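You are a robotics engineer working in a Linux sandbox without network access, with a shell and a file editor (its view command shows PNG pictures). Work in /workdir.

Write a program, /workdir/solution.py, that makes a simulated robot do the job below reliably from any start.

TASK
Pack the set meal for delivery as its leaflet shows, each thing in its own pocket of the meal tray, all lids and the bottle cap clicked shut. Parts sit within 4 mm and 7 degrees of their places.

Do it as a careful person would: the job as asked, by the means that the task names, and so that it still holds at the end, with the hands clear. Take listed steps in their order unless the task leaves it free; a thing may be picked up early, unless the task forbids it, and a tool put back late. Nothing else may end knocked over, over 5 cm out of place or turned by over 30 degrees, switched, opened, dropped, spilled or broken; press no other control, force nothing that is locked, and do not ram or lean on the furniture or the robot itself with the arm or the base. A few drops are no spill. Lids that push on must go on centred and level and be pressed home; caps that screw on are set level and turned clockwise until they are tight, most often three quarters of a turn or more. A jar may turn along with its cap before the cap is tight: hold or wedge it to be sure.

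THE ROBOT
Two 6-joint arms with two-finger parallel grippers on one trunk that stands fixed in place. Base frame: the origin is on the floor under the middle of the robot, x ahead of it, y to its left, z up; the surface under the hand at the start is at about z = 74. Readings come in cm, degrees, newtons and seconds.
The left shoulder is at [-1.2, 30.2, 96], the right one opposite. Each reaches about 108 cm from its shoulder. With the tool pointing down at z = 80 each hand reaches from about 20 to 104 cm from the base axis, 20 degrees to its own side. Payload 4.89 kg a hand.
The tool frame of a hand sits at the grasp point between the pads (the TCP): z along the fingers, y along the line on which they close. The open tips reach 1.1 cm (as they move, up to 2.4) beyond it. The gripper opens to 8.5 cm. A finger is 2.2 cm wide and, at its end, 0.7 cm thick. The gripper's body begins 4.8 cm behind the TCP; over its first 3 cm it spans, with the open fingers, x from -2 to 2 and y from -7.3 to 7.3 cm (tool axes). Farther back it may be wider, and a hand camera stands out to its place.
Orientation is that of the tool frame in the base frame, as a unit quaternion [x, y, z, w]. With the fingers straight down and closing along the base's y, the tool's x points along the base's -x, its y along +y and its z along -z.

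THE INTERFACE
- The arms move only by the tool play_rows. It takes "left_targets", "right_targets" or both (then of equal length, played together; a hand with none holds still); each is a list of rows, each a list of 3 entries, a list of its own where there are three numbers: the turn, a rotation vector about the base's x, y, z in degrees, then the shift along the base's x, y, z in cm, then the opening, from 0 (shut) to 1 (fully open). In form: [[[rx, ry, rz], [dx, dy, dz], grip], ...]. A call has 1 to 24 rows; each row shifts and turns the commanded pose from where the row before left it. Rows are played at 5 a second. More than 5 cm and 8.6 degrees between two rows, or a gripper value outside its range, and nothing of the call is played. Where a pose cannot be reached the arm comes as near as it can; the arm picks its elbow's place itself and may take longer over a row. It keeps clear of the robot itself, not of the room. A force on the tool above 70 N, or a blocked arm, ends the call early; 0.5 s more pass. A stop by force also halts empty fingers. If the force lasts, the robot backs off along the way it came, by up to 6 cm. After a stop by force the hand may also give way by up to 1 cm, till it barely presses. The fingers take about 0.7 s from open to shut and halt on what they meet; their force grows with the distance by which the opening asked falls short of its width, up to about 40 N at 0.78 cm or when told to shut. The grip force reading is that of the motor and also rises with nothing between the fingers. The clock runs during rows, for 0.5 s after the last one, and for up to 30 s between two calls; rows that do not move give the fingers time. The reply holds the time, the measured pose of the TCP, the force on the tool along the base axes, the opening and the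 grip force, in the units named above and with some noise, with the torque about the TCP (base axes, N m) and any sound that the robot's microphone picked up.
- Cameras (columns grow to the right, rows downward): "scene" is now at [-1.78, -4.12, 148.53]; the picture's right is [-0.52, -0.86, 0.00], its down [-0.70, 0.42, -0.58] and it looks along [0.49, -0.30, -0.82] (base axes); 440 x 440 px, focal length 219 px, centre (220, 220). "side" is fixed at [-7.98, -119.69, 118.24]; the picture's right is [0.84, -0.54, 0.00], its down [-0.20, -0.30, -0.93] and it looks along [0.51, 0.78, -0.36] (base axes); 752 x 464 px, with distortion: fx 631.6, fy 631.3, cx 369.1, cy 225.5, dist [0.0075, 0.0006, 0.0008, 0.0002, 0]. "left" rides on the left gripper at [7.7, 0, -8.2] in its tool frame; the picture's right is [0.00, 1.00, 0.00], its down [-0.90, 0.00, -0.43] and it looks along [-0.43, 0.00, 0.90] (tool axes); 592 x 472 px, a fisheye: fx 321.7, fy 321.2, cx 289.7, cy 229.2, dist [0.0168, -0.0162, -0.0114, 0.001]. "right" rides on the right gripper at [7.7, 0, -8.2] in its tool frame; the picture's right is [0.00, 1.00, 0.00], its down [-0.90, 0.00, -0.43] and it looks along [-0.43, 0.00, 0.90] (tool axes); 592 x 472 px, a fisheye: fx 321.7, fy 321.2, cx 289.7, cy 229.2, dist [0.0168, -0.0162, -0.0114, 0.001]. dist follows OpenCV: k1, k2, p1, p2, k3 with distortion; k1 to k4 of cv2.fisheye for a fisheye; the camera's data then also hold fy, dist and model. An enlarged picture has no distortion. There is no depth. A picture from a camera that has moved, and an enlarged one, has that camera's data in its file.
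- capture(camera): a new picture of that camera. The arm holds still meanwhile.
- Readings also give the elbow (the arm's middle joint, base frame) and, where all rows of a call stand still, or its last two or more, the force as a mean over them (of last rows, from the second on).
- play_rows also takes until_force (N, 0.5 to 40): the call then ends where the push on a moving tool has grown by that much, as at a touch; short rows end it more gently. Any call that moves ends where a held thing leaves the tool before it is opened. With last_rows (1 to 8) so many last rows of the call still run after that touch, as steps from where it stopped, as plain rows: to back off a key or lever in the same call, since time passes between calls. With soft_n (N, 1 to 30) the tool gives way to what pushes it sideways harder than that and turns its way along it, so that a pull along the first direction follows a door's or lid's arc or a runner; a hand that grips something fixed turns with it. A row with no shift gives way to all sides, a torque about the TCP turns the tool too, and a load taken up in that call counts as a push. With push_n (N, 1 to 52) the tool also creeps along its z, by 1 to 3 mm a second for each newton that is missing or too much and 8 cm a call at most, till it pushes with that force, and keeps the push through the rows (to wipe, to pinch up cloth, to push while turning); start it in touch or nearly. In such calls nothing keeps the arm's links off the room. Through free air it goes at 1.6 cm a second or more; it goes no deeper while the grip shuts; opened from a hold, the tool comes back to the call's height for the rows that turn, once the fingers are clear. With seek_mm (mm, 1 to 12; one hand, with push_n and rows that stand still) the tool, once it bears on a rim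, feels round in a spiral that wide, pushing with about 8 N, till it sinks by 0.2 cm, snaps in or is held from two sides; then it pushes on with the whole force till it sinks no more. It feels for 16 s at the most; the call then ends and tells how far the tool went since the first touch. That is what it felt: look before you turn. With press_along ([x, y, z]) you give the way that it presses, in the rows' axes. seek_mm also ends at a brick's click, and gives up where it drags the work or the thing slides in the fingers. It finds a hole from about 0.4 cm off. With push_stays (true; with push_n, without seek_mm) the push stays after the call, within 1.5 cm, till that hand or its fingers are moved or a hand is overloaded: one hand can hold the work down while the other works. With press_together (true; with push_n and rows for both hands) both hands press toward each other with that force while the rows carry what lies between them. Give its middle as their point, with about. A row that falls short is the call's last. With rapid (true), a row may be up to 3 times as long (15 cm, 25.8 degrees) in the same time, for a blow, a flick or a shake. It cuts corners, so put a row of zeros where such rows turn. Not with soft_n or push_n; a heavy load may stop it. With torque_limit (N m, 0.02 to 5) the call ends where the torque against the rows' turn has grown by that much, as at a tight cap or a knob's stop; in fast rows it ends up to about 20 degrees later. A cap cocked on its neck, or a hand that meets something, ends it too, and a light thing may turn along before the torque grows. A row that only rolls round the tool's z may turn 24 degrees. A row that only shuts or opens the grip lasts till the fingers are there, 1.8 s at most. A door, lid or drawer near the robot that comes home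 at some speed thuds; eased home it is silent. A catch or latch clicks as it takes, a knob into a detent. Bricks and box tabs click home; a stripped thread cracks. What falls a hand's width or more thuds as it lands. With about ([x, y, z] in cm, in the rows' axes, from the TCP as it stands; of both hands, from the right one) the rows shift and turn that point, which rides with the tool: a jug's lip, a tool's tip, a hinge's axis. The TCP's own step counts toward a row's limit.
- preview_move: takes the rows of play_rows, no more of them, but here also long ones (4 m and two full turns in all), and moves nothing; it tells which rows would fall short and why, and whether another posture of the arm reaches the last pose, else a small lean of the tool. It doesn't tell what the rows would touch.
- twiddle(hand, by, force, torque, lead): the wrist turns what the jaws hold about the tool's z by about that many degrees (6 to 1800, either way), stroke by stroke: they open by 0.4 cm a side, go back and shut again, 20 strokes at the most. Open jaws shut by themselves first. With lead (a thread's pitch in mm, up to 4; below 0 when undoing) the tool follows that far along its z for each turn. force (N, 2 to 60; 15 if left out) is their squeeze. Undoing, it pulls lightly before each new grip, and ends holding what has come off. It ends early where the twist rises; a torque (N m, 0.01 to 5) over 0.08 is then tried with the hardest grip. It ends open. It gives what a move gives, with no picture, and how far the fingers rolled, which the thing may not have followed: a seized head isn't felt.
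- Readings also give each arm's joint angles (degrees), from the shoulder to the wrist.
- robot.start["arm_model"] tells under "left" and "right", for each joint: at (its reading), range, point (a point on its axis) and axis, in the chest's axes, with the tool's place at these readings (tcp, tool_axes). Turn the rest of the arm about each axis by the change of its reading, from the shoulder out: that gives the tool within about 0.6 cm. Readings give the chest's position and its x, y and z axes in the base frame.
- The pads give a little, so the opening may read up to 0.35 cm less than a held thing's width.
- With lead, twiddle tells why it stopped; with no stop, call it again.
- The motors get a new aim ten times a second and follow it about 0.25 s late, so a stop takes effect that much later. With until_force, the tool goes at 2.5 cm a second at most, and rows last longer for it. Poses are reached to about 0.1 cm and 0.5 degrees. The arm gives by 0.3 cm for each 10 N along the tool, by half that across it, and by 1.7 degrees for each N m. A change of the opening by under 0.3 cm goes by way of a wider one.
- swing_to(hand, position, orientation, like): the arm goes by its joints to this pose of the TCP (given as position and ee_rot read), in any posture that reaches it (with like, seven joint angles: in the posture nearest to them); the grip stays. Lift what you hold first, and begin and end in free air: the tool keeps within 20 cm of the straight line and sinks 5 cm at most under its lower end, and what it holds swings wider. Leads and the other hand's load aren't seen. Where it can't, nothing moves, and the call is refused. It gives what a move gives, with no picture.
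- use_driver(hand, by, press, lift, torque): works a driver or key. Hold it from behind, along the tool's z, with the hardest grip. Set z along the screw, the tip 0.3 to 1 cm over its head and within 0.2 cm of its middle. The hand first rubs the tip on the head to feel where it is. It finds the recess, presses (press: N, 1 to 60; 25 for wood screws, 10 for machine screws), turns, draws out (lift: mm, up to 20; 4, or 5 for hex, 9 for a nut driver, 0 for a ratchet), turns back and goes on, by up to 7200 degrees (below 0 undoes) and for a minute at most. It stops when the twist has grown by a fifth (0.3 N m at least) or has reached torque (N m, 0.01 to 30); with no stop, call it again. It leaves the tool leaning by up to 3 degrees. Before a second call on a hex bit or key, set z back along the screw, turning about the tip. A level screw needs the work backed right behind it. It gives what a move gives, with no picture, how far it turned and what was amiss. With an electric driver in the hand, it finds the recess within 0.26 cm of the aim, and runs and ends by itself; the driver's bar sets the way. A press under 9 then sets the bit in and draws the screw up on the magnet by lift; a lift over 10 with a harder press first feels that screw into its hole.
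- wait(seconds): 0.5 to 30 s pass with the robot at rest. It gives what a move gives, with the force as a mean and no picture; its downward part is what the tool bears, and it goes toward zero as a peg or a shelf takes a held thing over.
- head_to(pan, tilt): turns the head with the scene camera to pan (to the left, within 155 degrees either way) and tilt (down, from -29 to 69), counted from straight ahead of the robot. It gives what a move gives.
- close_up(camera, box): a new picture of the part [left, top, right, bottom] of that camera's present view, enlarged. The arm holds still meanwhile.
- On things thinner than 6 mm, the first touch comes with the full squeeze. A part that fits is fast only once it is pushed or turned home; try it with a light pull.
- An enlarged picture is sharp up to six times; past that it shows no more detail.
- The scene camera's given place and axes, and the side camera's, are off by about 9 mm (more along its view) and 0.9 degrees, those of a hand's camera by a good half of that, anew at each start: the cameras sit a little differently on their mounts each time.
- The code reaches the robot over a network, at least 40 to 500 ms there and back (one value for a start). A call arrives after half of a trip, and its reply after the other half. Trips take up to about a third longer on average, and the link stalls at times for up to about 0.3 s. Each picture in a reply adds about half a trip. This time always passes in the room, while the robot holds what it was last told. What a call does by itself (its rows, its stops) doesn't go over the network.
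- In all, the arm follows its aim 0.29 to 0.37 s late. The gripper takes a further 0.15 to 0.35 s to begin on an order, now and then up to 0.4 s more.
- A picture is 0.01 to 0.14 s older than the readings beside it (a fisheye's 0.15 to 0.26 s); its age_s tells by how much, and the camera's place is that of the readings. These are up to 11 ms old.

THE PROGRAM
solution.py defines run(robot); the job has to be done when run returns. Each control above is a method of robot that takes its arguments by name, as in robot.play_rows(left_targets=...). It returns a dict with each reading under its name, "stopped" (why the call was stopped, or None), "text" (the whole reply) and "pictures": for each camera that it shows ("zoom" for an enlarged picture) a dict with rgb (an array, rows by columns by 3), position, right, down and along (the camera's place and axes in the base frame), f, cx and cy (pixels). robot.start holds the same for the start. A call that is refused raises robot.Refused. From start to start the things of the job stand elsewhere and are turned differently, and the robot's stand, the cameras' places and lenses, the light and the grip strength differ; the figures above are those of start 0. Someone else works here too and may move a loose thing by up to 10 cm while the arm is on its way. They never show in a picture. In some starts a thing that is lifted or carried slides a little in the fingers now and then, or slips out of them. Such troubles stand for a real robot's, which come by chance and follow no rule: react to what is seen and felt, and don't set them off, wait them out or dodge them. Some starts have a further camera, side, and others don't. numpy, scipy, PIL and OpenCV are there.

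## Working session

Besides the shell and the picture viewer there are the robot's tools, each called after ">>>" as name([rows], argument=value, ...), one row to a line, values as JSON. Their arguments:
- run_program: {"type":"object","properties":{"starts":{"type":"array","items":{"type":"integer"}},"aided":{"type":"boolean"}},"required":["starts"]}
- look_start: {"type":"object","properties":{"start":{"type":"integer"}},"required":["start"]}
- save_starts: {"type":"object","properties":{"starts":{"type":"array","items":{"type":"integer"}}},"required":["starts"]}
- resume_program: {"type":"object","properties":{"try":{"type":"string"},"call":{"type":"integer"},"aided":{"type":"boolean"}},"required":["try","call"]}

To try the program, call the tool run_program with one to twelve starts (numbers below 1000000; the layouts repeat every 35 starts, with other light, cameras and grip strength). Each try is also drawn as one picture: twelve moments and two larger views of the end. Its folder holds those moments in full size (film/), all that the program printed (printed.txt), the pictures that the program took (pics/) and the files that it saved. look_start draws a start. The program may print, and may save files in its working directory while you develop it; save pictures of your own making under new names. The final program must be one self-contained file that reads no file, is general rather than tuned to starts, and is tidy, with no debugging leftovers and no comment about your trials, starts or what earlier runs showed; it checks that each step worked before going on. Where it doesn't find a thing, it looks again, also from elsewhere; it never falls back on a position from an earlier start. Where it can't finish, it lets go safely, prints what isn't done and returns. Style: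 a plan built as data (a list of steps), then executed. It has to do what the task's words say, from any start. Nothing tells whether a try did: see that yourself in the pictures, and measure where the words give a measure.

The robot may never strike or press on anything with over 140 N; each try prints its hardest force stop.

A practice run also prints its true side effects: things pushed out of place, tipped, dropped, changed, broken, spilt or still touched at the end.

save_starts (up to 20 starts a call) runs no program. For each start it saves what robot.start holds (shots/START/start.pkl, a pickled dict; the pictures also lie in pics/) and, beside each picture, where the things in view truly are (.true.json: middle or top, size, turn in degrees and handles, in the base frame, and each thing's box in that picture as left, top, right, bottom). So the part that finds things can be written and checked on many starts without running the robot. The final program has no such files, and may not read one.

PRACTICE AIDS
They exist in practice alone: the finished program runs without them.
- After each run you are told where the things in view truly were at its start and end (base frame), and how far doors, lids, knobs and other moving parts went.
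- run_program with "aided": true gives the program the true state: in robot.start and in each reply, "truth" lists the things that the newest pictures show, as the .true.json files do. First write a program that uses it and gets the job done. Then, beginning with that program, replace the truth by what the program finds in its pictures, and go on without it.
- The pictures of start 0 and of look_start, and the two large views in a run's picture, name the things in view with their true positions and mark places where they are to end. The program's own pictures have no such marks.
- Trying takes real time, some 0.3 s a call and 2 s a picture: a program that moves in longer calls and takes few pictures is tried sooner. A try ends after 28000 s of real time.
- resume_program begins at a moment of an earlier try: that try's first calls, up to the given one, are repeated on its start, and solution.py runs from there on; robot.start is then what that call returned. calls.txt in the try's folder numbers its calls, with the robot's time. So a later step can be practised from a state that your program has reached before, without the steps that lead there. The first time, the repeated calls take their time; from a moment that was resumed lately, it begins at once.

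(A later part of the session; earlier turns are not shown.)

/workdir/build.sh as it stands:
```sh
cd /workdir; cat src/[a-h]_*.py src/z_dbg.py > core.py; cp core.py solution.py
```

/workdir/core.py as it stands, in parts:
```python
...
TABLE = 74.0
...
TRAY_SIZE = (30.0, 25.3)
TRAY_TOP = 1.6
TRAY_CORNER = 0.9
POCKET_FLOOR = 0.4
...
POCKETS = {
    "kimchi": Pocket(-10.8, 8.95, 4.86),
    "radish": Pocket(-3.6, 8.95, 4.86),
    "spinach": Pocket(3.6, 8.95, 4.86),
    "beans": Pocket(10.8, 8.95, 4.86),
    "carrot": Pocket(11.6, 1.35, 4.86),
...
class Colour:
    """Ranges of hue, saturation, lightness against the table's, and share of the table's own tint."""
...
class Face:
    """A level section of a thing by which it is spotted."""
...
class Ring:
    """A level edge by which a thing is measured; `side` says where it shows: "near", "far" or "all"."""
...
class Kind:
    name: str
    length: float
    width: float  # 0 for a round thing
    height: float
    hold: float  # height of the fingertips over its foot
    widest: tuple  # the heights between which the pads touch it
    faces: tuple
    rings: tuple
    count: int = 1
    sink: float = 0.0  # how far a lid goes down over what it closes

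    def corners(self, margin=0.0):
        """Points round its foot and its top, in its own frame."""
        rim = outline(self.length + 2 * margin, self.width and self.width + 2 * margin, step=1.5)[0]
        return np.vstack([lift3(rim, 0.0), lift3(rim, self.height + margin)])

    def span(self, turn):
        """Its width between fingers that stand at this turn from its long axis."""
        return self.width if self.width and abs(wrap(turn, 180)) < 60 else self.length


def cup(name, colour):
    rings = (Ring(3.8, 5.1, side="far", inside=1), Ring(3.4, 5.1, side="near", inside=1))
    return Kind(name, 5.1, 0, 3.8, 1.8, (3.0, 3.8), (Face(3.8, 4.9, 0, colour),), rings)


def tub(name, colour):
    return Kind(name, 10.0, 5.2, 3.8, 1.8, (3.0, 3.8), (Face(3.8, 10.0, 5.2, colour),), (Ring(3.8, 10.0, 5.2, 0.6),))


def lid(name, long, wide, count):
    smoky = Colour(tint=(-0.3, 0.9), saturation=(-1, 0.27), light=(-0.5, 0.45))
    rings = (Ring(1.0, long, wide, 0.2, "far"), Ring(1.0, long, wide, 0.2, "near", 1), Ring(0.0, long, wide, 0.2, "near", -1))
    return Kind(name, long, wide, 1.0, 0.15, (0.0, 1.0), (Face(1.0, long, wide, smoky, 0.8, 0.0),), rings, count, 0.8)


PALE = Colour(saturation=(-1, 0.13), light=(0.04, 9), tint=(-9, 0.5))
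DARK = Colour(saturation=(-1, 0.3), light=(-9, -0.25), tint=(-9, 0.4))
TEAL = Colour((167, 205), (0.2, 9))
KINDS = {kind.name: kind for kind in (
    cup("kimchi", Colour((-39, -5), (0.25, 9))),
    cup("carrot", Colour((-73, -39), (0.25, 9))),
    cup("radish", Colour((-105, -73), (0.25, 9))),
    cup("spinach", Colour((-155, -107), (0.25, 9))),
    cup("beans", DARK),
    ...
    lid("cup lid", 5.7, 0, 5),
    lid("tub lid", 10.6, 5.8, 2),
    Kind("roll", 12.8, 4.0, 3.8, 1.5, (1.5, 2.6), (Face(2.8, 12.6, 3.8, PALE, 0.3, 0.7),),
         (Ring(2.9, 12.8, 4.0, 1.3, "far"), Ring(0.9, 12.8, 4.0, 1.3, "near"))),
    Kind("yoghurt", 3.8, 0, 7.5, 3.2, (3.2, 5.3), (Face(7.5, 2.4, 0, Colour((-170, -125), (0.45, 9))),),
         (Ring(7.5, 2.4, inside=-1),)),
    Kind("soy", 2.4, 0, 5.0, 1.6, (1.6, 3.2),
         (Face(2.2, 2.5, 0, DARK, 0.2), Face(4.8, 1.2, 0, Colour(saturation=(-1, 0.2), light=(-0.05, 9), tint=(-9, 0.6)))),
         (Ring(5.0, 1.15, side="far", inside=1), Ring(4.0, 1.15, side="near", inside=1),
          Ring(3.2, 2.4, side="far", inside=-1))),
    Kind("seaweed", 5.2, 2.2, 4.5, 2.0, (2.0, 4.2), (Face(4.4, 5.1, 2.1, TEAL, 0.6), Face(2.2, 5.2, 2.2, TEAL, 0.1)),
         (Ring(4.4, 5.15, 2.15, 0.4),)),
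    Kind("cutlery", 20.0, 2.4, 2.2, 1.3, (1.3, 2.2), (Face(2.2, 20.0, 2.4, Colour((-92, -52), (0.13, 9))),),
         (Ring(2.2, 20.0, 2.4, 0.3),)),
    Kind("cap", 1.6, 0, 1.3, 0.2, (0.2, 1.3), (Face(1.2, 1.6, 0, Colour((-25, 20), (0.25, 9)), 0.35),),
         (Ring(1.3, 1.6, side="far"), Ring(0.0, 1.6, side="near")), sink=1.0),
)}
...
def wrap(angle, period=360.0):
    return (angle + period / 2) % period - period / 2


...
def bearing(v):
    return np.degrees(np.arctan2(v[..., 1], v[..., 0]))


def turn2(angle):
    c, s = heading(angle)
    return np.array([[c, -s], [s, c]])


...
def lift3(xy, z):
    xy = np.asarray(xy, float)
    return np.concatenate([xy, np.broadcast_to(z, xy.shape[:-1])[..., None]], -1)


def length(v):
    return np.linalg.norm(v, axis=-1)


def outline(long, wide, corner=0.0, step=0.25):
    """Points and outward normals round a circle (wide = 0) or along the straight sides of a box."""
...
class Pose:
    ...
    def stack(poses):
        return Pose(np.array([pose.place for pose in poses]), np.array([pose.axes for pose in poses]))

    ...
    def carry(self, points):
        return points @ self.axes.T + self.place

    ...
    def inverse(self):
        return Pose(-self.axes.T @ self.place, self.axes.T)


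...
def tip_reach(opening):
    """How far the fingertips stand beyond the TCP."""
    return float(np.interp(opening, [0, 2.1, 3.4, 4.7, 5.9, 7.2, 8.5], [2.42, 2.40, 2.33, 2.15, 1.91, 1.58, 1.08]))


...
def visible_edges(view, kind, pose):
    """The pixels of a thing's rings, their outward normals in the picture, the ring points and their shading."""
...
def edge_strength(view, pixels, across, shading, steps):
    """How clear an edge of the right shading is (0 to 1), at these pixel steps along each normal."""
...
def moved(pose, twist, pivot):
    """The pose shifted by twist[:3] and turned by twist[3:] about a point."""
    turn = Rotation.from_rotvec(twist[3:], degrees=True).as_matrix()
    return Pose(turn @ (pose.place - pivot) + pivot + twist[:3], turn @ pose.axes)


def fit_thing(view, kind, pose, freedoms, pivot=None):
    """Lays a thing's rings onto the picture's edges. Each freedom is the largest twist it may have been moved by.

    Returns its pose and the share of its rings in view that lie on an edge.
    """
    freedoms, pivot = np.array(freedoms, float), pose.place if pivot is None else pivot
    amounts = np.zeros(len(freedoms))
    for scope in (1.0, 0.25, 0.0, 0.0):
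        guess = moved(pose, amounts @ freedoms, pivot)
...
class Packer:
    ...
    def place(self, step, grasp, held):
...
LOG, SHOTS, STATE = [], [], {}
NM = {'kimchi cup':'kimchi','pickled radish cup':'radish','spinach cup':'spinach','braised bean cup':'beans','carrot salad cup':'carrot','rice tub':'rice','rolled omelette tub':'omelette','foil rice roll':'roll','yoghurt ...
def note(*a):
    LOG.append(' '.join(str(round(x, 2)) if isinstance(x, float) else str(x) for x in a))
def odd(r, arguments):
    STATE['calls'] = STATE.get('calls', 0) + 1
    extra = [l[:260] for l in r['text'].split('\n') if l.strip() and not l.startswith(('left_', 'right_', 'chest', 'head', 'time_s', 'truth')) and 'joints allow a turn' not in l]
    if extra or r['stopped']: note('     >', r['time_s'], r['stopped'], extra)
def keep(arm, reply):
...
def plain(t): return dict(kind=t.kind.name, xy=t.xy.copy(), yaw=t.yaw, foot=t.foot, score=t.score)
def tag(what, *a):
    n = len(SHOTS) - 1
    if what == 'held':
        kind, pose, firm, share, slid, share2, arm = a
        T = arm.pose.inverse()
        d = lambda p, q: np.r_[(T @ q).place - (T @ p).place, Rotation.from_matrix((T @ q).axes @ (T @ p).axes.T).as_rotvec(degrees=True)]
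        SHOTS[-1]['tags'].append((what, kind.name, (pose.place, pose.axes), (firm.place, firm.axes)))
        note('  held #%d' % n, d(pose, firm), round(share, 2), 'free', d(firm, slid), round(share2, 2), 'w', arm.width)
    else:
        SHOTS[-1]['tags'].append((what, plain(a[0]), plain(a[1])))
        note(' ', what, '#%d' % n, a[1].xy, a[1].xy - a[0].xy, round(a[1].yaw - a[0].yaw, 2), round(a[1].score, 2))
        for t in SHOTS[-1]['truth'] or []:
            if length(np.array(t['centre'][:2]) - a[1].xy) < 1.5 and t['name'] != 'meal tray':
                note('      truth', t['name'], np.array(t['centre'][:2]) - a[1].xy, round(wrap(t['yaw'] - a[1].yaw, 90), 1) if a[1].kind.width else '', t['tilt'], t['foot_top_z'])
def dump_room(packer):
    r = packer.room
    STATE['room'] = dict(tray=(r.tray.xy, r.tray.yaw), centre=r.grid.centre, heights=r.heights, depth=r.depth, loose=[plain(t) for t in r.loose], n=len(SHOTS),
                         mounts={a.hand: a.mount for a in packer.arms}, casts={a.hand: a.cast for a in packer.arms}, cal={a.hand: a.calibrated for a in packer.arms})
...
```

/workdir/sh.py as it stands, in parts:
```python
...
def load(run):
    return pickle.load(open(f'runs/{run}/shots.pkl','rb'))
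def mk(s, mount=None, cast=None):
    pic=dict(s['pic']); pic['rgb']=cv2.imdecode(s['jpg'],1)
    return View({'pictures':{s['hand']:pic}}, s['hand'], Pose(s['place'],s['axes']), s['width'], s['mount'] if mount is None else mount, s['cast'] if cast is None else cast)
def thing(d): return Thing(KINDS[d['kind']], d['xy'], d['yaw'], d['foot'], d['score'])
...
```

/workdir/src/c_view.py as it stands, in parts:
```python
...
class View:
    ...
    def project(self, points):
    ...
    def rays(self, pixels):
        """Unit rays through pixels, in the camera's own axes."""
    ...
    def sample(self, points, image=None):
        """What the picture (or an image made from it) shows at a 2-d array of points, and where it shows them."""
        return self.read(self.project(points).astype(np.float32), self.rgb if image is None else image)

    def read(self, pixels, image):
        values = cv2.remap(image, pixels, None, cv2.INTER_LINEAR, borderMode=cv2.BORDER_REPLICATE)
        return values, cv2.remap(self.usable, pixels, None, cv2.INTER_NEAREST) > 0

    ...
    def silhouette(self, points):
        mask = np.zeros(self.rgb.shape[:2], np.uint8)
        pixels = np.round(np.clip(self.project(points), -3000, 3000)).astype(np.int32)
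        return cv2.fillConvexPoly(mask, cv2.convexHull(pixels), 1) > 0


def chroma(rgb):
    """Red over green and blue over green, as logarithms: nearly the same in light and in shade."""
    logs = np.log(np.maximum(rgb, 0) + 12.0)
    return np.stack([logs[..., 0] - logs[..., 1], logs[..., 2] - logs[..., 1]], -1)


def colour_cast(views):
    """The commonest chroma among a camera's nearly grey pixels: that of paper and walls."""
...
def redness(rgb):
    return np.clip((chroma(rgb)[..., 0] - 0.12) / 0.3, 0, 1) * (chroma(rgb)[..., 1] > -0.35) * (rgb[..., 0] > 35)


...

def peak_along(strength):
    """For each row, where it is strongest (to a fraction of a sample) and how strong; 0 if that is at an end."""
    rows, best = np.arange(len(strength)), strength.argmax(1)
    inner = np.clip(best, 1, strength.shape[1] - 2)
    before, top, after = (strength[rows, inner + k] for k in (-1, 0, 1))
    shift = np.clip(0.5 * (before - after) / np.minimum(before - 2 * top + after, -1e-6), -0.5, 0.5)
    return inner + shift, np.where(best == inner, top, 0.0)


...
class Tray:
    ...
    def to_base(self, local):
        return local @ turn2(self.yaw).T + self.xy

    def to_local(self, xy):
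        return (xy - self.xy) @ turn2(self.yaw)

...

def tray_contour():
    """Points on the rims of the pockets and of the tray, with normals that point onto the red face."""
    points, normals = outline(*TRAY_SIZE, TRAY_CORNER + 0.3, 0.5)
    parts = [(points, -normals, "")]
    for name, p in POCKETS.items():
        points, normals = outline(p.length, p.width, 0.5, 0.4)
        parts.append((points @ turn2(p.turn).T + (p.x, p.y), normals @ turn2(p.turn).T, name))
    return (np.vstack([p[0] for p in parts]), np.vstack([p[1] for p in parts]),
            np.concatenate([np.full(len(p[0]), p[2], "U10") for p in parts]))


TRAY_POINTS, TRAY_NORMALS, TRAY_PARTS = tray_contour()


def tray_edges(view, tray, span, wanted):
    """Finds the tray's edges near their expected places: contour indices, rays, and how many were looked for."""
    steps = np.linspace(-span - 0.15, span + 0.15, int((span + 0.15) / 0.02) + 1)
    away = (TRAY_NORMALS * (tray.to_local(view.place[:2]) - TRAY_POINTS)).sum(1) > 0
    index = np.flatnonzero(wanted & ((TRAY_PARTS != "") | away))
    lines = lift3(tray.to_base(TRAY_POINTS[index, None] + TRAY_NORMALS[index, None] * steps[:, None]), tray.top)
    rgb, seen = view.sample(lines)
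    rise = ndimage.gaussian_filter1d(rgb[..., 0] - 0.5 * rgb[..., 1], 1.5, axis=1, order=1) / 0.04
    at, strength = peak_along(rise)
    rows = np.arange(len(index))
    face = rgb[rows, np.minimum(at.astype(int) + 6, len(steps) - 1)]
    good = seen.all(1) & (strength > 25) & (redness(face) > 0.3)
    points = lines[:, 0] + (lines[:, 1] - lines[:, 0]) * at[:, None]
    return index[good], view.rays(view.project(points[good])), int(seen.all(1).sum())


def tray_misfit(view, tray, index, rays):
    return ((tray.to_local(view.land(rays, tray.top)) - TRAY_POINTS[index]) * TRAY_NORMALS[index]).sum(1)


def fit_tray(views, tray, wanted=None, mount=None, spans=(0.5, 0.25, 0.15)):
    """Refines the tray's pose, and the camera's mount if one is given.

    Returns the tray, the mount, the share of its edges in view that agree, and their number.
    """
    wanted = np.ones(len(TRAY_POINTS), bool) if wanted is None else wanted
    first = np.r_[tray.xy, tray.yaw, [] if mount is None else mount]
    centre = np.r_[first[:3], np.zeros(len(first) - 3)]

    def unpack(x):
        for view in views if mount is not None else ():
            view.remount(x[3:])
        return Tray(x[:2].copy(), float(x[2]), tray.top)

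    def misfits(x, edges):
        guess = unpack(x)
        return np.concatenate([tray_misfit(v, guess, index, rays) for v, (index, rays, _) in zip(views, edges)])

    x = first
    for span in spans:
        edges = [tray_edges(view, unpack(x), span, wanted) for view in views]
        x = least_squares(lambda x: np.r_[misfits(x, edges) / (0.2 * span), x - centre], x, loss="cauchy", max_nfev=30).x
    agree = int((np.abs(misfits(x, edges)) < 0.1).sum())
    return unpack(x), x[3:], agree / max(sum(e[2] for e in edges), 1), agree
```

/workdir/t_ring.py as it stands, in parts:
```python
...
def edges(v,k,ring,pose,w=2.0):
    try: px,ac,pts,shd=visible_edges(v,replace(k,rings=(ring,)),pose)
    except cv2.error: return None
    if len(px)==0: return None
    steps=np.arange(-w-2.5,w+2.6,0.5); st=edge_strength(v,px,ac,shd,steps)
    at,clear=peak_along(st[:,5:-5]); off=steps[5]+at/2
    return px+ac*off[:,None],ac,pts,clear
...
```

View /tmp/a.png

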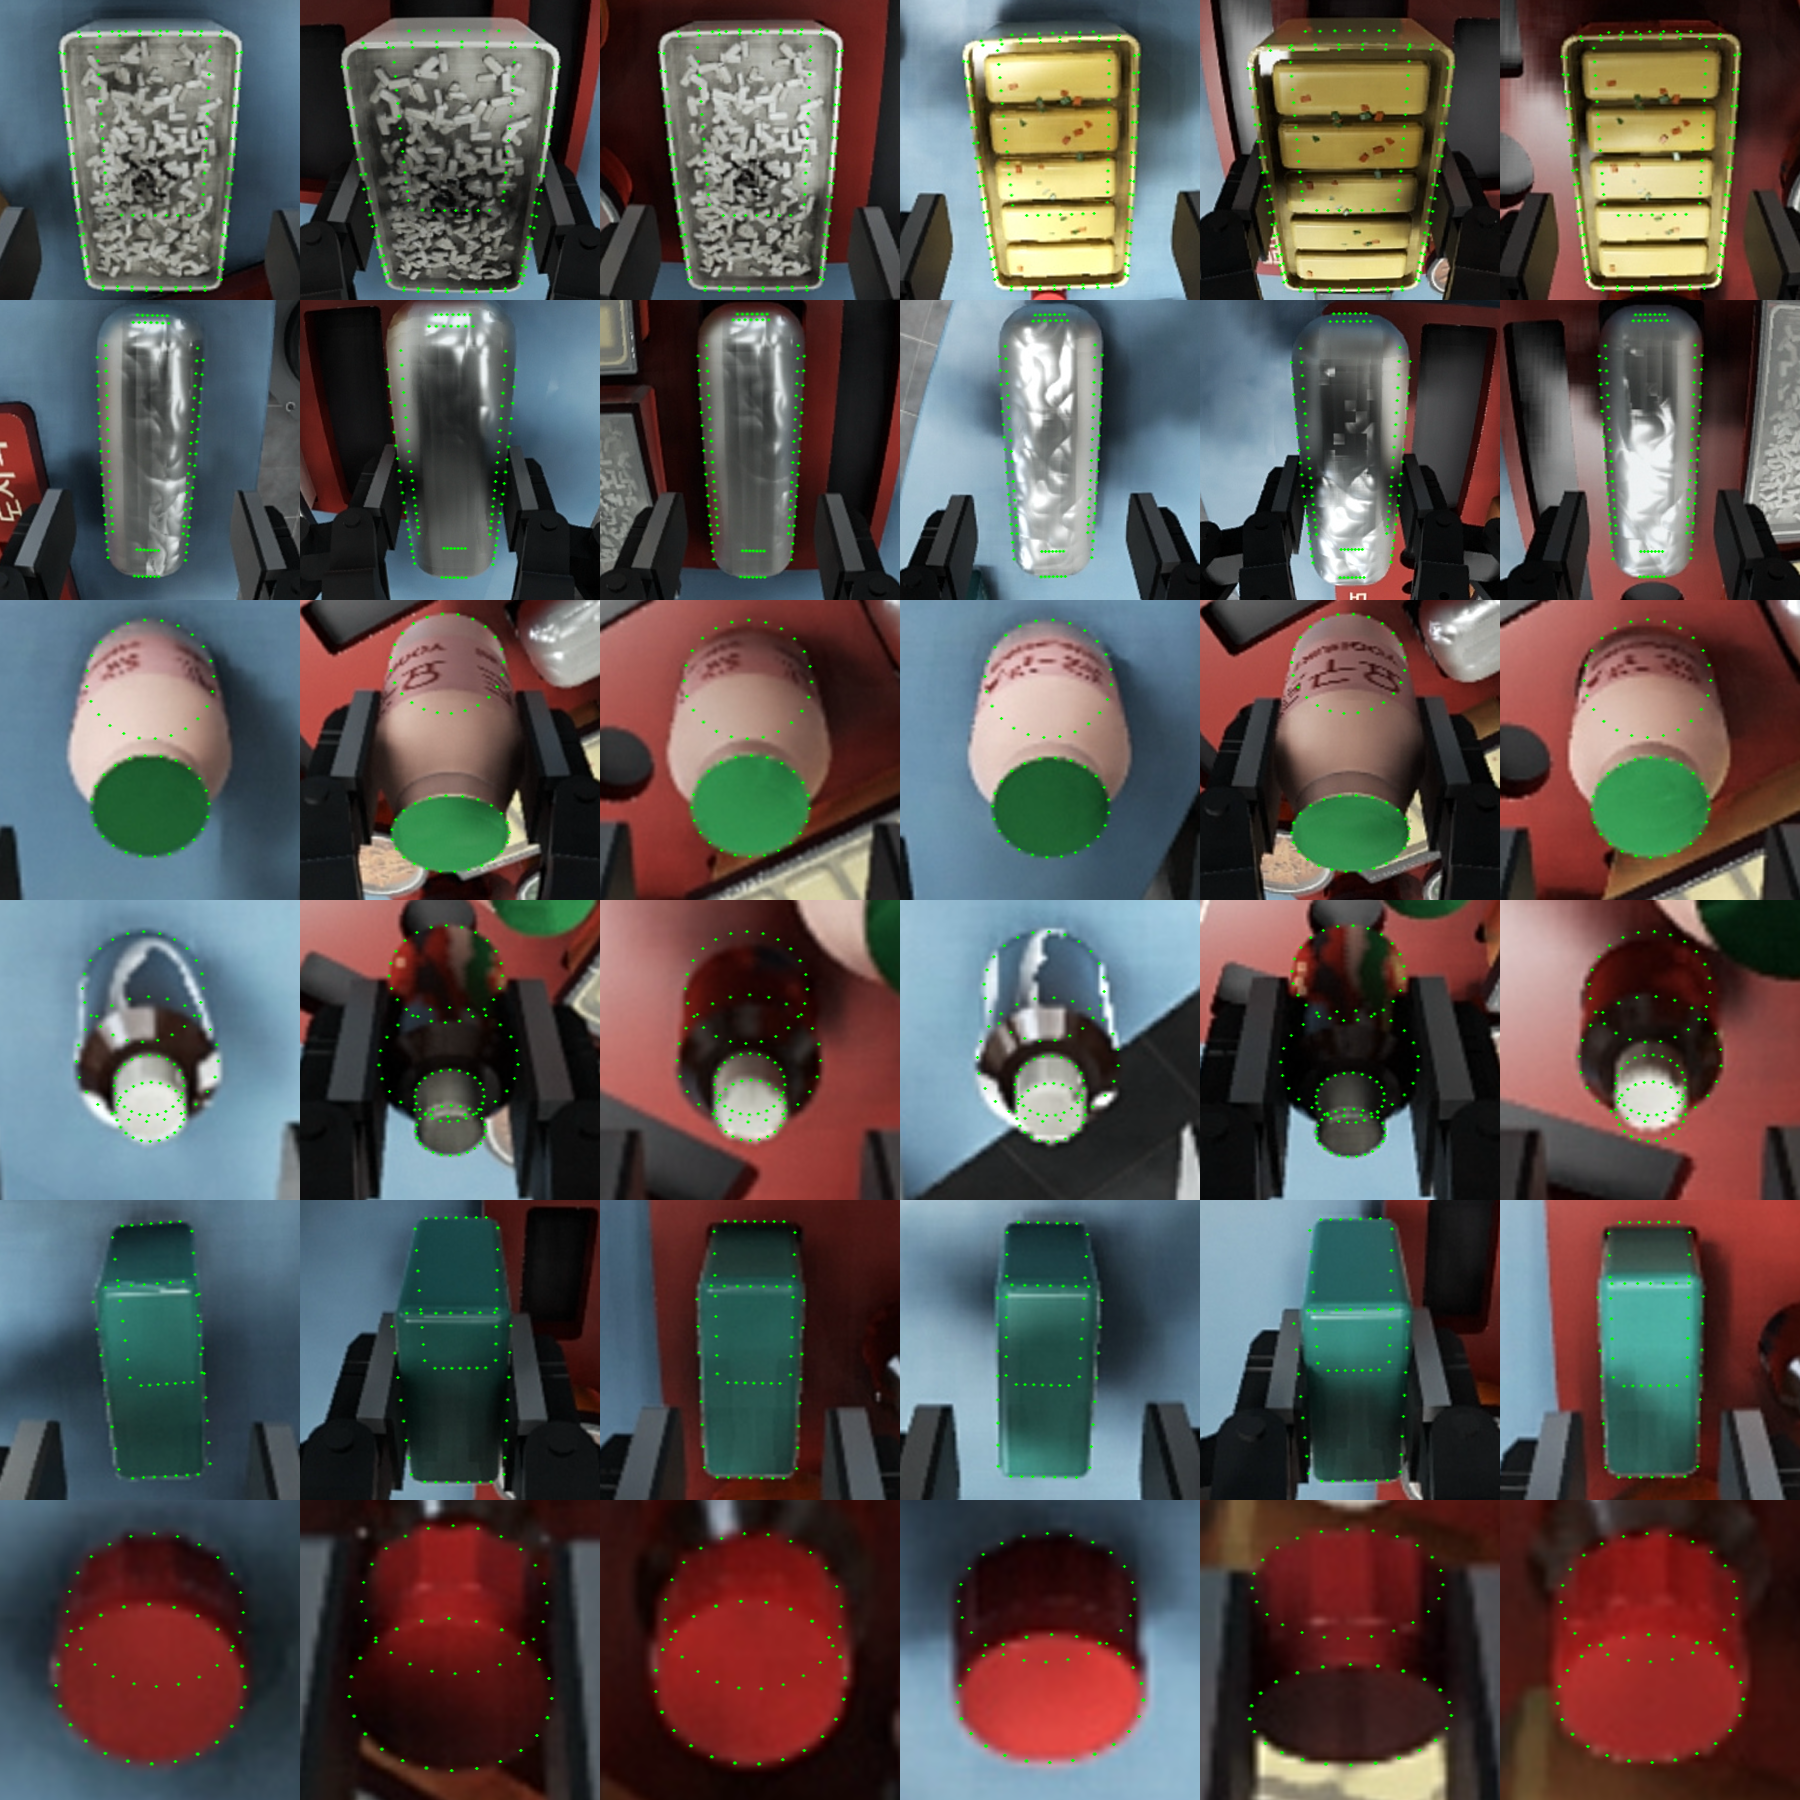

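```bash
cd /workdir && python - <<'E'
import re
p='src/a_head.py'
s=open(p).read()
a=s.index("def cup(name"); b=s.index("PALE = ")
s=s[:a]+'''def cup(name, colour):
    rings = (Ring(3.8, 5.17, inside=1), Ring(3.79, 4.855, inside=-1), Ring(3.25, 4.99, side="near", inside=1),
             Ring(0.15, 4.4, side="near"))
    return Kind(name, 5.1, 0, 3.8, 1.8, (3.0, 3.8), (Face(3.8, 4.9, 0, colour),), rings)


def tub(name, colour):
    rings = (Ring(3.8, 10.08, 5.255, 0.6, inside=1), Ring(3.76, 9.79, 4.995, 0.5, inside=-1))
    return Kind(name, 10.0, 5.2, 3.8, 1.8, (3.0, 3.8), (Face(3.8, 10.0, 5.2, colour),), rings)


def lid(name, long, wide, count):
    def ring(z, less, side, inside):
        return Ring(z, long - less, wide and wide - less, 0.15, side, inside)

    smoky = Colour(tint=(-0.3, 0.9), saturation=(-1, 0.27), light=(-0.5, 0.45))
    rings = (ring(1.0, 0.02, "far", 0), ring(0.85, 0.14, "far", -1), ring(0.81, 0.0, "near", 1), ring(0.05, 0.06, "near", -1))
    return Kind(name, long, wide, 1.0, 0.15, (0.0, 1.0), (Face(1.0, long, wide, smoky, 0.8, 0.0),), rings, count, 0.8, True)


'''+s[b:]
s=s.replace('''    sink: float = 0.0  # how far a lid goes down over what it closes
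''','''    sink: float = TRAY_TOP - POCKET_FLOOR  # how far it goes down into its pocket, or over what it closes
    see_through: bool = False
''')
s=s.replace('lid("tub lid", 10.6, 5.8, 2)','lid("tub lid", 10.68, 5.88, 2)')
s=s.replace('''(Ring(2.9, 12.8, 4.0, 1.3, "far"), Ring(0.9, 12.8, 4.0, 1.3, "near"))''','''(Ring(2.9, 12.6, 3.84, 1.3, "far"), Ring(1.3, 12.7, 3.9, 1.3, "near"))''')
s=s.replace('''(Ring(7.5, 2.4, inside=-1),)''','''(Ring(7.5, 2.43), Ring(0.11, 3.79, side="near"))''')
s=s.replace('''(Ring(5.0, 1.15, side="far", inside=1), Ring(4.0, 1.15, side="near", inside=1),
          Ring(3.2, 2.4, side="far", inside=-1))''','''(Ring(5.0, 1.08, side="far"), Ring(4.17, 1.12, side="near", inside=1), Ring(3.3, 2.4, side="far"),
          Ring(0.3, 2.38, side="near"))''')
s=s.replace('''(Ring(4.4, 5.15, 2.15, 0.4),)''','''(Ring(4.4, 5.0, 2.19, 0.3, "far"), Ring(0.04, 5.0, 2.15, 0.3, "near"))''')
s=s.replace('''(Ring(2.2, 20.0, 2.4, 0.3),)''','''(Ring(2.15, 19.9, 2.35, 0.3),)''')
s=s.replace('''Kind("cap", 1.6, 0, 1.3, 0.2, (0.2, 1.3), (Face(1.2, 1.6, 0''','''Kind("cap", 1.75, 0, 1.3, 0.2, (0.2, 1.3), (Face(1.2, 1.7, 0''')
s=s.replace('''(Ring(1.3, 1.6, side="far"), Ring(0.0, 1.6, side="near")), sink=1.0)''','''(Ring(1.3, 1.71, side="far"), Ring(1.3, 1.71, side="near", inside=1), Ring(0.0, 1.74, side="near")), sink=1.0)''')
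open(p,'w').write(s)

p='src/c_view.py'
s=open(p).read()
s=s.replace('''        return cv2.fillConvexPoly(mask, cv2.convexHull(pixels), 1) > 0
''','''        return cv2.fillConvexPoly(mask, cv2.convexHull(pixels), 1) > 0

    def hide(self, kind, pose, margin):
        """Leaves out the pixels that a thing covers; of a lid that can be seen through, only its skirt."""
        covered = self.silhouette(pose.carry(kind.corners(margin)))
        if kind.see_through:
            window = outline(kind.length - 0.7, kind.width and kind.width - 0.7)[0]
            covered &= ~np.logical_and(*(self.silhouette(pose.carry(lift3(window, z))) for z in (0.0, kind.height)))
        self.usable[covered] = 0
''')
a=s.index("def tray_contour"); b=s.index("def tray_misfit")
s=s[:a]+'''def tray_contour():
    """Points on the rims of the tray and of its pockets, with normals that point onto the red face."""
    points, normals = outline(*TRAY_SIZE, TRAY_CORNER + 0.3, 0.5)
    parts = [(points, -normals)]
    for p in POCKETS.values():
        points, normals = outline(p.length, p.width, 0.5, 0.4)
        parts.append((points @ turn2(p.turn).T + (p.x, p.y), normals @ turn2(p.turn).T))
    return *(np.vstack(part) for part in zip(*parts)), np.arange(sum(len(part[0]) for part in parts)) >= len(parts[0][0])


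TRAY_POINTS, TRAY_NORMALS, ON_POCKET = tray_contour()


def tray_edges(view, tray, span):
    """Finds the tray's edges near their expected places: contour indices, rays, and how many were looked for."""
    steps = np.linspace(-span - 0.15, span + 0.15, int((span + 0.15) / 0.02) + 1)
    away = (TRAY_NORMALS * (tray.to_local(view.place[:2]) - TRAY_POINTS)).sum(1) > 0
    index = np.flatnonzero(ON_POCKET | away)
    lines = lift3(tray.to_base(TRAY_POINTS[index, None] + TRAY_NORMALS[index, None] * steps[:, None]), tray.top)
    rgb, seen = view.sample(lines)
    seen = seen[:, steps > -0.1].all(1)
    rise = ndimage.gaussian_filter1d(rgb[..., 0] - 0.5 * rgb[..., 1], 1.5, axis=1, order=1) / 0.04
    at, strength = peak_along(rise)
    rows = np.arange(len(index))
    face = rgb[rows, np.minimum(at.astype(int) + 6, len(steps) - 1)]
    good = seen & (strength > 25) & (redness(face) > 0.3)
    points = lines[:, 0] + (lines[:, 1] - lines[:, 0]) * at[:, None]
    return index[good], view.rays(view.project(points[good])), int(seen.sum())


'''+s[b:]
s=s.replace('''def fit_tray(views, tray, wanted=None, mount=None, spans=(0.5, 0.25, 0.15)):
    """Refines the tray's pose, and the camera's mount if one is given.
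''','''def fit_tray(views, tray, focus=None, mount=None, spans=(0.5, 0.25, 0.15)):
    """Refines the tray's pose, best near the point in focus, and the camera's mount if one is given.
''')
s=s.replace('''    wanted = np.ones(len(TRAY_POINTS), bool) if wanted is None else wanted
''','''    weight = 1 / np.hypot(1, length(tray.to_base(TRAY_POINTS) - focus) / 7) if focus is not None else np.ones(len(TRAY_POINTS))
''')
s=s.replace('''        edges = [tray_edges(view, unpack(x), span, wanted) for view in views]
        x = least_squares(lambda x: np.r_[misfits(x, edges) / (0.2 * span), x - centre], x, loss="cauchy", max_nfev=30).x
''','''        edges = [tray_edges(view, unpack(x), span) for view in views]
        weights = weight[np.concatenate([index for index, _, _ in edges])]
        x = least_squares(lambda x: np.r_[weights * tamed(misfits(x, edges) / (0.2 * span)), x - centre], x, max_nfev=30).x
''')
s=s.replace('''def peak_along(''','''def tamed(misfit):
    """Misfits whose squares grow only slowly beyond 1, so that stray edges count little."""
    return np.sign(misfit) * np.sqrt(np.log1p(misfit ** 2))


def peak_along(''')
open(p,'w').write(s)

p='src/d_find.py'
s=open(p).read()
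a=s.index("def fit_thing")
s=s[:a]+'''def fit_thing(view, kind, pose, freedoms, pivot=None, scopes=(1.0, 0.25)):
    """Lays a thing's rings onto the picture's edges. Each freedom is the largest twist it may have been moved by.

    Returns its pose and how well the rings in view then lie on clear edges (0 to 1).
    """
    freedoms, pivot = np.array(freedoms, float), pose.place if pivot is None else pivot
    amounts = np.zeros(len(freedoms))
    for scope in scopes + (0.0, 0.0):
        guess = moved(pose, amounts @ freedoms, pivot)
        pixels, across, points, shading = visible_edges(view, kind, guess)
        if len(pixels) < 12:
            return pose, 0.0
        effect = np.stack([((view.project(moved(guess, 0.01 * twist, pivot).carry(points)) - pixels) * across).sum(1)
                           for twist in freedoms], 1) * 100
        reach = np.abs(effect).max(0) * scope
        steps = np.arange(-np.ceil(reach.sum()) - 4.5, np.ceil(reach.sum()) + 4.6, 0.5)
        strength = edge_strength(view, pixels, across, shading, steps)
        if scope:
            axes = [np.linspace(-scope, scope, 2 * int(min(np.ceil(r / 1.2), 20)) + 1) for r in reach]
            trials = np.stack(np.meshgrid(*axes), -1).reshape(-1, len(axes))
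            some = np.arange(0, len(pixels), 1 + len(pixels) // 90)
            at = np.round((trials @ effect[some].T - steps[0]) * 2).astype(int)
            fits = strength[some, at].mean(1) - 0.01 * ((amounts + trials) ** 2).sum(1)
            amounts = amounts + trials[fits.argmax()]
        else:
            at, clear = peak_along(strength[:, 5:-5])
            offsets = steps[5] + at / 2
            change = least_squares(lambda d: np.r_[clear * tamed((effect @ d - offsets) / 0.5), 0.5 * (amounts + d)],
                                   np.zeros(len(amounts))).x
            amounts = amounts + change
    return moved(pose, amounts @ freedoms, pivot), float(np.mean(clear * np.exp(-(effect @ change - offsets) ** 2)))


def fit_standing(view, thing, shift, turn):
    """The thing as this view shows it, if it stands within `shift` and `turn` of where it is believed to be."""
    kind = thing.kind
    if TABLE < thing.foot < TABLE + TRAY_TOP:
        kind = replace(kind, rings=[ring for ring in kind.rings if ring.z > kind.sink])
    freedoms = [(shift, 0, 0, 0, 0, 0), (0, shift, 0, 0, 0, 0)] + [(0, 0, 0, 0, 0, turn)] * bool(kind.width)
    pose, score = fit_thing(view, kind, thing.pose, freedoms)
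    return replace(thing, xy=pose.place[:2], yaw=float(bearing(pose.axes[:2, 0])), score=score)


def fit_held(view, kind, pose):
    """The pose of a thing in the fingers, and its fit. It may have slid or tipped between the pads."""
    across, none = view.tool.axes[:, 1], np.zeros(3)
    pivot = view.tool.carry(np.array([0, 0, tip_reach(view.opening) - 0.6]))
    ahead, down = np.r_[np.cross(across, (0, 0, 1)), none], np.array([0, 0, -1.0, 0, 0, 0])
    aside, tip = np.r_[across, none], np.r_[none, across]
    turn = [(0, 0, 0, 0, 0, 2.0)] * bool(kind.width)
    firm, score = fit_thing(view, kind, pose, [0.4 * ahead, 0.3 * aside] + turn)
    starts = [moved(firm, angle * tip + 0.3 * down, pivot) for angle in range(-24, 25, 8)]
    slid = max((fit_thing(view, kind, start, [1.2 * ahead, 0.9 * down, 5 * tip], pivot) for start in starts),
               key=lambda fit: fit[1])[0]
    slid, better = fit_thing(view, kind, slid, [0.5 * ahead, 0.3 * aside, 0.5 * down, 5 * tip] + turn, pivot, scopes=())
    tag_held(view, kind, pose, firm, score, slid, better)  #dbg
    return (slid, better) if better > 1.2 * score + 0.02 else (firm, score)
'''
open(p,'w').write(s)
E
cat > /tmp/patch.py <<'E'
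p='src/z_dbg.py'
s=open(p).read()
a=s.index("def tag(what"); b=s.index("def dump_room")
s=s[:a]+'''def tag_held(view, kind, pose, firm, score, slid, better):
    T = view.tool.inverse()
    d = lambda p, q: np.r_[(T @ q).place - (T @ p).place, Rotation.from_matrix((T @ q).axes @ (T @ p).axes.T).as_rotvec(degrees=True)]
    note('  held #%d' % (len(SHOTS) - 1), d(pose, firm), round(score, 2), 'slid', d(pose, slid), round(better, 2), 'w', view.opening, 'SLID' * (better > 1.2 * score + 0.02))
    if not SHOTS: return
    SHOTS[-1]['tags'].append(('held', kind.name, (pose.place, pose.axes), (firm.place, firm.axes), (slid.place, slid.axes)))
    for t in SHOTS[-1]['truth'] or []:
        if NM.get(t['name']) == kind.name and length(np.array(t['centre']) - pose.place) < 6:
            note('      truth held', (np.array(t['centre']) - pose.carry(np.array([0, 0, kind.height / 2]))) @ view.tool.axes, 'tilt', t['tilt'])
def tag(what, *a):
    n = len(SHOTS) - 1
    SHOTS[-1]['tags'].append((what, plain(a[0]), plain(a[1])))
    more = ''
    for t in SHOTS[-1]['truth'] or []:
        if length(np.array(t['centre'][:2]) - a[1].xy) < 1.5 and NM.get(t['name']) == a[1].kind.name:
            more = '| truth %s %s tilt %s z %s' % (np.array(t['centre'][:2]) - a[1].xy, round(wrap(t['yaw'] - a[1].yaw, 90), 1) if a[1].kind.width else '', t['tilt'], t['foot_top_z'][0])
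    note(' ', what, '#%d' % n, a[1].xy, a[1].xy - a[0].xy, round(a[1].yaw - a[0].yaw, 2), 'fit', round(a[1].score, 2), more)
def felt(what, arm, goal):
    r = arm.link.reading
    note('  ' + what, (arm.pose.place - goal.place), 'yaw %.2f' % wrap(arm.pose.yaw - goal.yaw), 'F', arm.force, 'T', r[arm.hand + '_wrist_torque'], 'clicks', arm.link.clicks)
'''+s[b:]
s=s.replace("if extra or r['stopped']: note(","extra = [l for l in extra if not l.startswith('stopped in')]\n    if extra or (r['stopped'] and 'as much as was asked' not in r['stopped']): note(")
s=s.replace("r['time_s'], r['stopped'], extra)","r['time_s'], (r['stopped'] or '').replace('the force on the tool changed by as much as was asked', 'touch').split('; the commanded')[0], extra)")
open(p,'w').write(s)
E
python /tmp/patch.py; sh build.sh
cat > t_fit.py <<'E'
from sh import *
import core, time
for run in sys.argv[1:]:
    S=load(run)['shots']
    for i,s in enumerate(S):
        for t in s['tags']:
            v=mk(s); core.LOG.clear()
            if t[0]=='held':
                t0=time.time(); fit_held(v,KINDS[t[1]],Pose(*t[2])); print(i,t[1],core.LOG[0][10:],'%.2fs'%(time.time()-t0))
            elif t[0] in ('pick','placed'):
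                th=thing(t[1]); f=fit_standing(v,th,1.0 if t[0]=='pick' else 0.6,8.0); ex=''
                if t[0]=='placed' and 'lid' in th.kind.name:
                    under=replace(th,kind=KINDS['rice' if th.kind.width else 'kimchi'],foot=74.4); u=fit_standing(v,under,0.6,4)
                    ex=f"under-lid (tool) {lift3(u.xy-f.xy,0)@v.tool.axes} {u.yaw-f.yaw:.2f} {u.score:.2f}"
                print(i,t[0],th.kind.name,f.xy-th.xy,round(f.yaw-th.yaw,2),'%.2f'%f.score,ex)
E
OPENBLAS_NUM_THREADS=1 python t_fit.py 012_start1 012_start13 > /tmp/o.txt; grep -v "pick\|placed" /tmp/o.txt | cut -c1-150; grep under /tmp/o.txt; grep "pick\|placed" /tmp/o.txt | awk '{printf "%s %s %s; ", $2,$3,$NF}' 
```

```text
22 kimchi  [ 0.05 -0.02 -0.    0.    0.    0.  ] 0.54 slid [ 0.1  -0.01 -0.06  0.    0.09  0.  ] 0.59 w 5.07  0.23s
25 radish  [ 0.06 -0.04  0.    0.    0.    0.  ] 0.57 slid [ 0.1  -0.03 -0.05 -0.    0.06 -0.  ] 0.62 w 4.98  0.19s
28 spinach  [-0.04  0.03  0.    0.    0.    0.  ] 0.65 slid [-0.05  0.03  0.01  0.   -0.03  0.  ] 0.65 w 4.99  0.17s
31 beans  [ 0.05 -0.11 -0.    0.    0.    0.  ] 0.61 slid [ 0.08 -0.11 -0.04  0.    0.05  0.  ] 0.64 w 5.06  0.16s
34 carrot  [ 0.06  0.01 -0.    0.    0.    0.  ] 0.7 slid [ 0.06  0.01  0.01 -0.    0.02 -0.  ] 0.7 w 5.06  0.18s
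37 cup lid  [ 0.01 -0.04  0.    0.    0.    0.  ] 0.51 slid [ 0.05 -0.04 -0.06  0.    0.53  0.  ] 0.51 w 5.74  0.14s
40 cup lid  [ 0.01 -0.03 -0.    0.    0.    0.  ] 0.6 slid [ 0.03 -0.03 -0.03 -0.    0.45  0.  ] 0.61 w 5.65  0.13s
43 cup lid  [-0.03 -0.07 -0.    0.    0.    0.  ] 0.56 slid [ 0.02 -0.06 -0.06  0.    0.54  0.  ] 0.57 w 5.71  0.14s
46 cup lid  [-0.   -0.01 -0.    0.    0.    0.  ] 0.4 slid [ 0.04 -0.01 -0.07  0.    0.13 -0.  ] 0.44 w 5.73  0.14s
49 cup lid  [-0.02  0.03 -0.    0.    0.    0.  ] 0.58 slid [ 0.01  0.02 -0.05  0.    0.15 -0.  ] 0.61 w 5.72  0.14s
52 rice  [ 0.2   0.09 -0.   -0.   -0.   -0.45] 0.66 slid [ 0.18  0.09 -0.   -0.   -0.16 -0.45] 0.68 w 5.21  0.26s
55 omelette  [ 0.07  0.06 -0.   -0.   -0.   -0.04] 0.67 slid [ 0.04  0.06  0.02 -0.   -0.24 -0.06] 0.69 w 5.17  0.24s
58 tub lid  [-0.32  0.11  0.   -0.    0.   -0.43] 0.4 slid [-0.33  0.11  0.04 -0.    0.03 -0.42] 0.44 w 5.87  0.26s
61 tub lid  [-0.05  0.09  0.   -0.    0.   -0.32] 0.49 slid [-0.06  0.09  0.03 -0.   -0.16 -0.32] 0.53 w 5.9  0.26s
64 roll  [-0.48  0.01 -0.    0.   -0.   -0.03] 0.48 slid [-0.49  0.01  0.03  0.   -0.2  -0.08] 0.51 w 4.01  0.12s
67 yoghurt  [-0.03 -0.07 -0.    0.    0.    0.  ] 0.68 slid [-0.02 -0.07  0.01 -0.    0.24 -0.  ] 0.69 w 3.77  0.16s
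70 soy  [ 0.13 -0.06  0.    0.    0.    0.  ] 0.51 slid [ 0.09 -0.06  0.06 -0.   -0.   -0.  ] 0.53 w 2.41  0.10s
73 seaweed  [ 0.05  0.03 -0.   -0.    0.   -0.7 ] 0.6 slid [-0.03  0.06 -0.04  0.03 -5.62 -0.88] 0.62 w 2.21  0.08s
80 cap  [-0.07  0.16 -0.    0.    0.    0.  ] 0.43 slid [ 0.01  0.17 -0.09  0.   -0.01 -0.  ] 0.45 w 1.83  0.08s
83 cutlery  [ 0.06 -0.   -0.    0.    0.    0.03] 0.68 slid [ 0.06 -0.   -0.   -0.   -0.24  0.02] 0.68 w 2.41  0.16s
17 kimchi  [0.06 0.   0.   0.   0.   0.  ] 0.54 slid [ 0.06  0.01 -0.02 -0.   -0.18 -0.  ] 0.56 w 5.08  0.16s
20 radish  [0.05 0.04 0.01 0.   0.   0.  ] 0.64 slid [ 0.06  0.04 -0.01  0.   -0.07 -0.  ] 0.64 w 5.04  0.13s
23 spinach  [0.05 0.13 0.   0.   0.   0.  ] 0.61 slid [ 0.03  0.12  0.02 -0.    0.01 -0.  ] 0.61 w 5.09  0.17s
26 beans  [ 0.07  0.01 -0.    0.    0.    0.  ] 0.64 slid [ 0.07  0.01 -0.02 -0.   -0.14 -0.  ] 0.66 w 5.01  0.17s
29 carrot  [ 0.11  0.07 -0.    0.    0.    0.  ] 0.75 slid [ 0.09  0.07  0.01  0.   -0.05 -0.  ] 0.75 w 5.08  0.16s
32 cup lid  [0.02 0.13 0.   0.   0.   0.  ] 0.54 slid [ 0.04  0.13 -0.02 -0.    0.37 -0.  ] 0.54 w 5.69  0.14s
35 cup lid  [0.04 0.1  0.   0.   0.   0.  ] 0.58 slid [ 0.06  0.1  -0.03 -0.    0.28 -0.  ] 0.58 w 5.72  0.14s
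38 cup lid  [ 0.04  0.02 -0.    0.    0.    0.  ] 0.54 slid [ 0.06  0.02 -0.03 -0.    0.02 -0.  ] 0.55 w 5.61  0.14s
41 cup lid  [0.09 0.11 0.   0.   0.   0.  ] 0.48 slid [ 0.14  0.11 -0.05  0.    0.58 -0.  ] 0.49 w 5.74  0.14s
44 cup lid  [0.07 0.04 0.   0.   0.   0.  ] 0.59 slid [ 0.08  0.04 -0.02 -0.    0.03 -0.  ] 0.6 w 5.66  0.14s
47 rice  [-0.04  0.12 -0.   -0.    0.    0.09] 0.65 slid [-0.01  0.12 -0.03 -0.    0.21  0.11] 0.66 w 5.2  0.19s
50 omelette  [-0.02  0.17 -0.    0.   -0.   -0.19] 0.59 slid [ 0.    0.17 -0.01  0.    0.14 -0.18] 0.6 w 5.23  0.18s
53 tub lid  [-0.12  0.09  0.    0.   -0.    0.07] 0.32 slid [-0.08  0.08  0.03 -0.    1.09  0.27] 0.34 w 5.89  0.21s
56 tub lid  [-0.12  0.15  0.   -0.    0.   -0.37] 0.41 slid [-0.1   0.15 -0.03 -0.    0.26 -0.4 ] 0.42 w 5.87  0.21s
59 roll  [ 0.02  0.11  0.    0.    0.   -0.32] 0.7 slid [ 0.34  0.11  0.01  0.   -0.15 -0.33] 0.73 w 4.0  0.10s
62 yoghurt  [0.04 0.07 0.   0.   0.   0.  ] 0.68 slid [ 0.03  0.07  0.01 -0.    0.08 -0.  ] 0.68 w 3.73  0.15s
65 soy  [0.14 0.03 0.   0.   0.   0.  ] 0.45 slid [ 0.08  0.03  0.08  0.    0.16 -0.  ] 0.48 w 2.41  0.11s
68 seaweed  [-0.19 -0.09  0.   -0.   -0.   -1.18] 0.63 slid [-0.2  -0.09 -0.01  0.01 -1.07 -1.15] 0.66 w 2.19  0.07s
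71 cap  [-0.12 -0.06  0.05  0.    0.    0.  ] 0.44 slid [ 0.09 -0.06 -0.21  0.    1.75  0.  ] 0.51 w 1.8  0.07s
74 cutlery  [ 0.06  0.1  -0.    0.    0.    0.09] 0.69 slid [0.07 0.1  0.01 0.   0.23 0.08] 0.69 w 2.38  0.14s
38 placed cup lid [ 0.07 -0.02] 0.0 0.43 under-lid (tool) [-0.03 -0.01 -0.  ] 0.00 0.69
41 placed cup lid [-0.05 -0.1 ] 0.0 0.46 under-lid (tool) [-0.03 -0.01  0.  ] 0.00 0.71
44 placed cup lid [ 0.11 -0.07] 0.0 0.43 under-lid (tool) [-0.03 -0.01 -0.  ] 0.00 0.65
47 placed cup lid [-0.05 -0.06] 0.0 0.39 under-lid (tool) [-0.03 -0.   -0.  ] 0.00 0.67
50 placed cup lid [0.01 0.  ] -0.0 0.45 under-lid (tool) [-0.03 -0.   -0.  ] 0.00 0.64
59 placed tub lid [ 0.04 -0.37] 0.8 0.33 under-lid (tool) [-0.51 -0.07  0.01] 0.22 0.30
62 placed tub lid [0.12 0.06] 0.18 0.47 under-lid (tool) [-0.  0.  0.] -0.34 0.64
33 placed cup lid [0.09 0.02] 0.0 0.44 under-lid (tool) [-0.03 -0.01 -0.  ] 0.00 0.67
36 placed cup lid [0.03 0.24] 0.0 0.45 under-lid (tool) [-0.03 -0.    0.  ] 0.00 0.66
39 placed cup lid [-0.03  0.09] 0.0 0.44 under-lid (tool) [-0.03 -0.01  0.  ] 0.00 0.70
42 placed cup lid [0.03 0.19] 0.0 0.42 under-lid (tool) [-0.03 -0.01  0.  ] 0.00 0.71
45 placed cup lid [-0.04  0.2 ] 0.0 0.50 under-lid (tool) [-0.03  0.   -0.  ] 0.00 0.70
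54 placed tub lid [-0.04  0.04] 0.6 0.40 under-lid (tool) [-0.01 -0.01 -0.  ] -0.68 0.62
57 placed tub lid [0.14 0.  ] 0.74 0.23 under-lid (tool) [ 0.11 -0.08 -0.  ] 0.01 0.42
pick kimchi 0.66; placed kimchi 0.69; pick radish 0.60; placed radish 0.72; pick spinach 0.69; placed spinach 0.67; pick beans 0.67; placed beans 0.70; pick carrot 0.63; placed carrot 0.73; pick cup 0.49; placed cup 0.69; pick cup 0.50; placed cup 0.71; pick cup 0.50; placed cup 0.65; pick cup 0.50; placed cup 0.67; pick cup 0.52; placed cup 0.64; pick rice 0.76; placed rice 0.77; pick omelette 0.73; placed omelette 0.76; pick tub 0.46; placed tub 0.30; pick tub 0.55; placed tub 0.64; pick roll 0.57; placed roll 0.68; pick yoghurt 0.65; placed yoghurt 0.67; pick soy 0.42; placed soy 0.46; pick seaweed 0.38; placed seaweed 0.64; pick cap 0.06; pick cap 0.61; placed cap 0.58; pick cutlery 0.72; placed cutlery 0.72; pick kimchi 0.68; placed kimchi 0.70; pick radish 0.67; placed radish 0.82; pick spinach 0.68; placed spinach 0.76; pick beans 0.68; placed beans 0.72; pick carrot 0.63; placed carrot 0.75; pick cup 0.61; placed cup 0.67; pick cup 0.55; placed cup 0.66; pick cup 0.58; placed cup 0.70; pick cup 0.55; placed cup 0.71; pick cup 0.56; placed cup 0.70; pick rice 0.71; placed rice 0.72; pick omelette 0.64; placed omelette 0.72; pick tub 0.43; placed tub 0.62; pick tub 0.43; placed tub 0.42; pick roll 0.66; placed roll 0.55; pick yoghurt 0.62; placed yoghurt 0.72; pick soy 0.48; placed soy 0.47; pick seaweed 0.65; placed seaweed 0.69; pick cap 0.65; placed cap 0.52; pick cutlery 0.78; placed cutlery 0.65; 
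```

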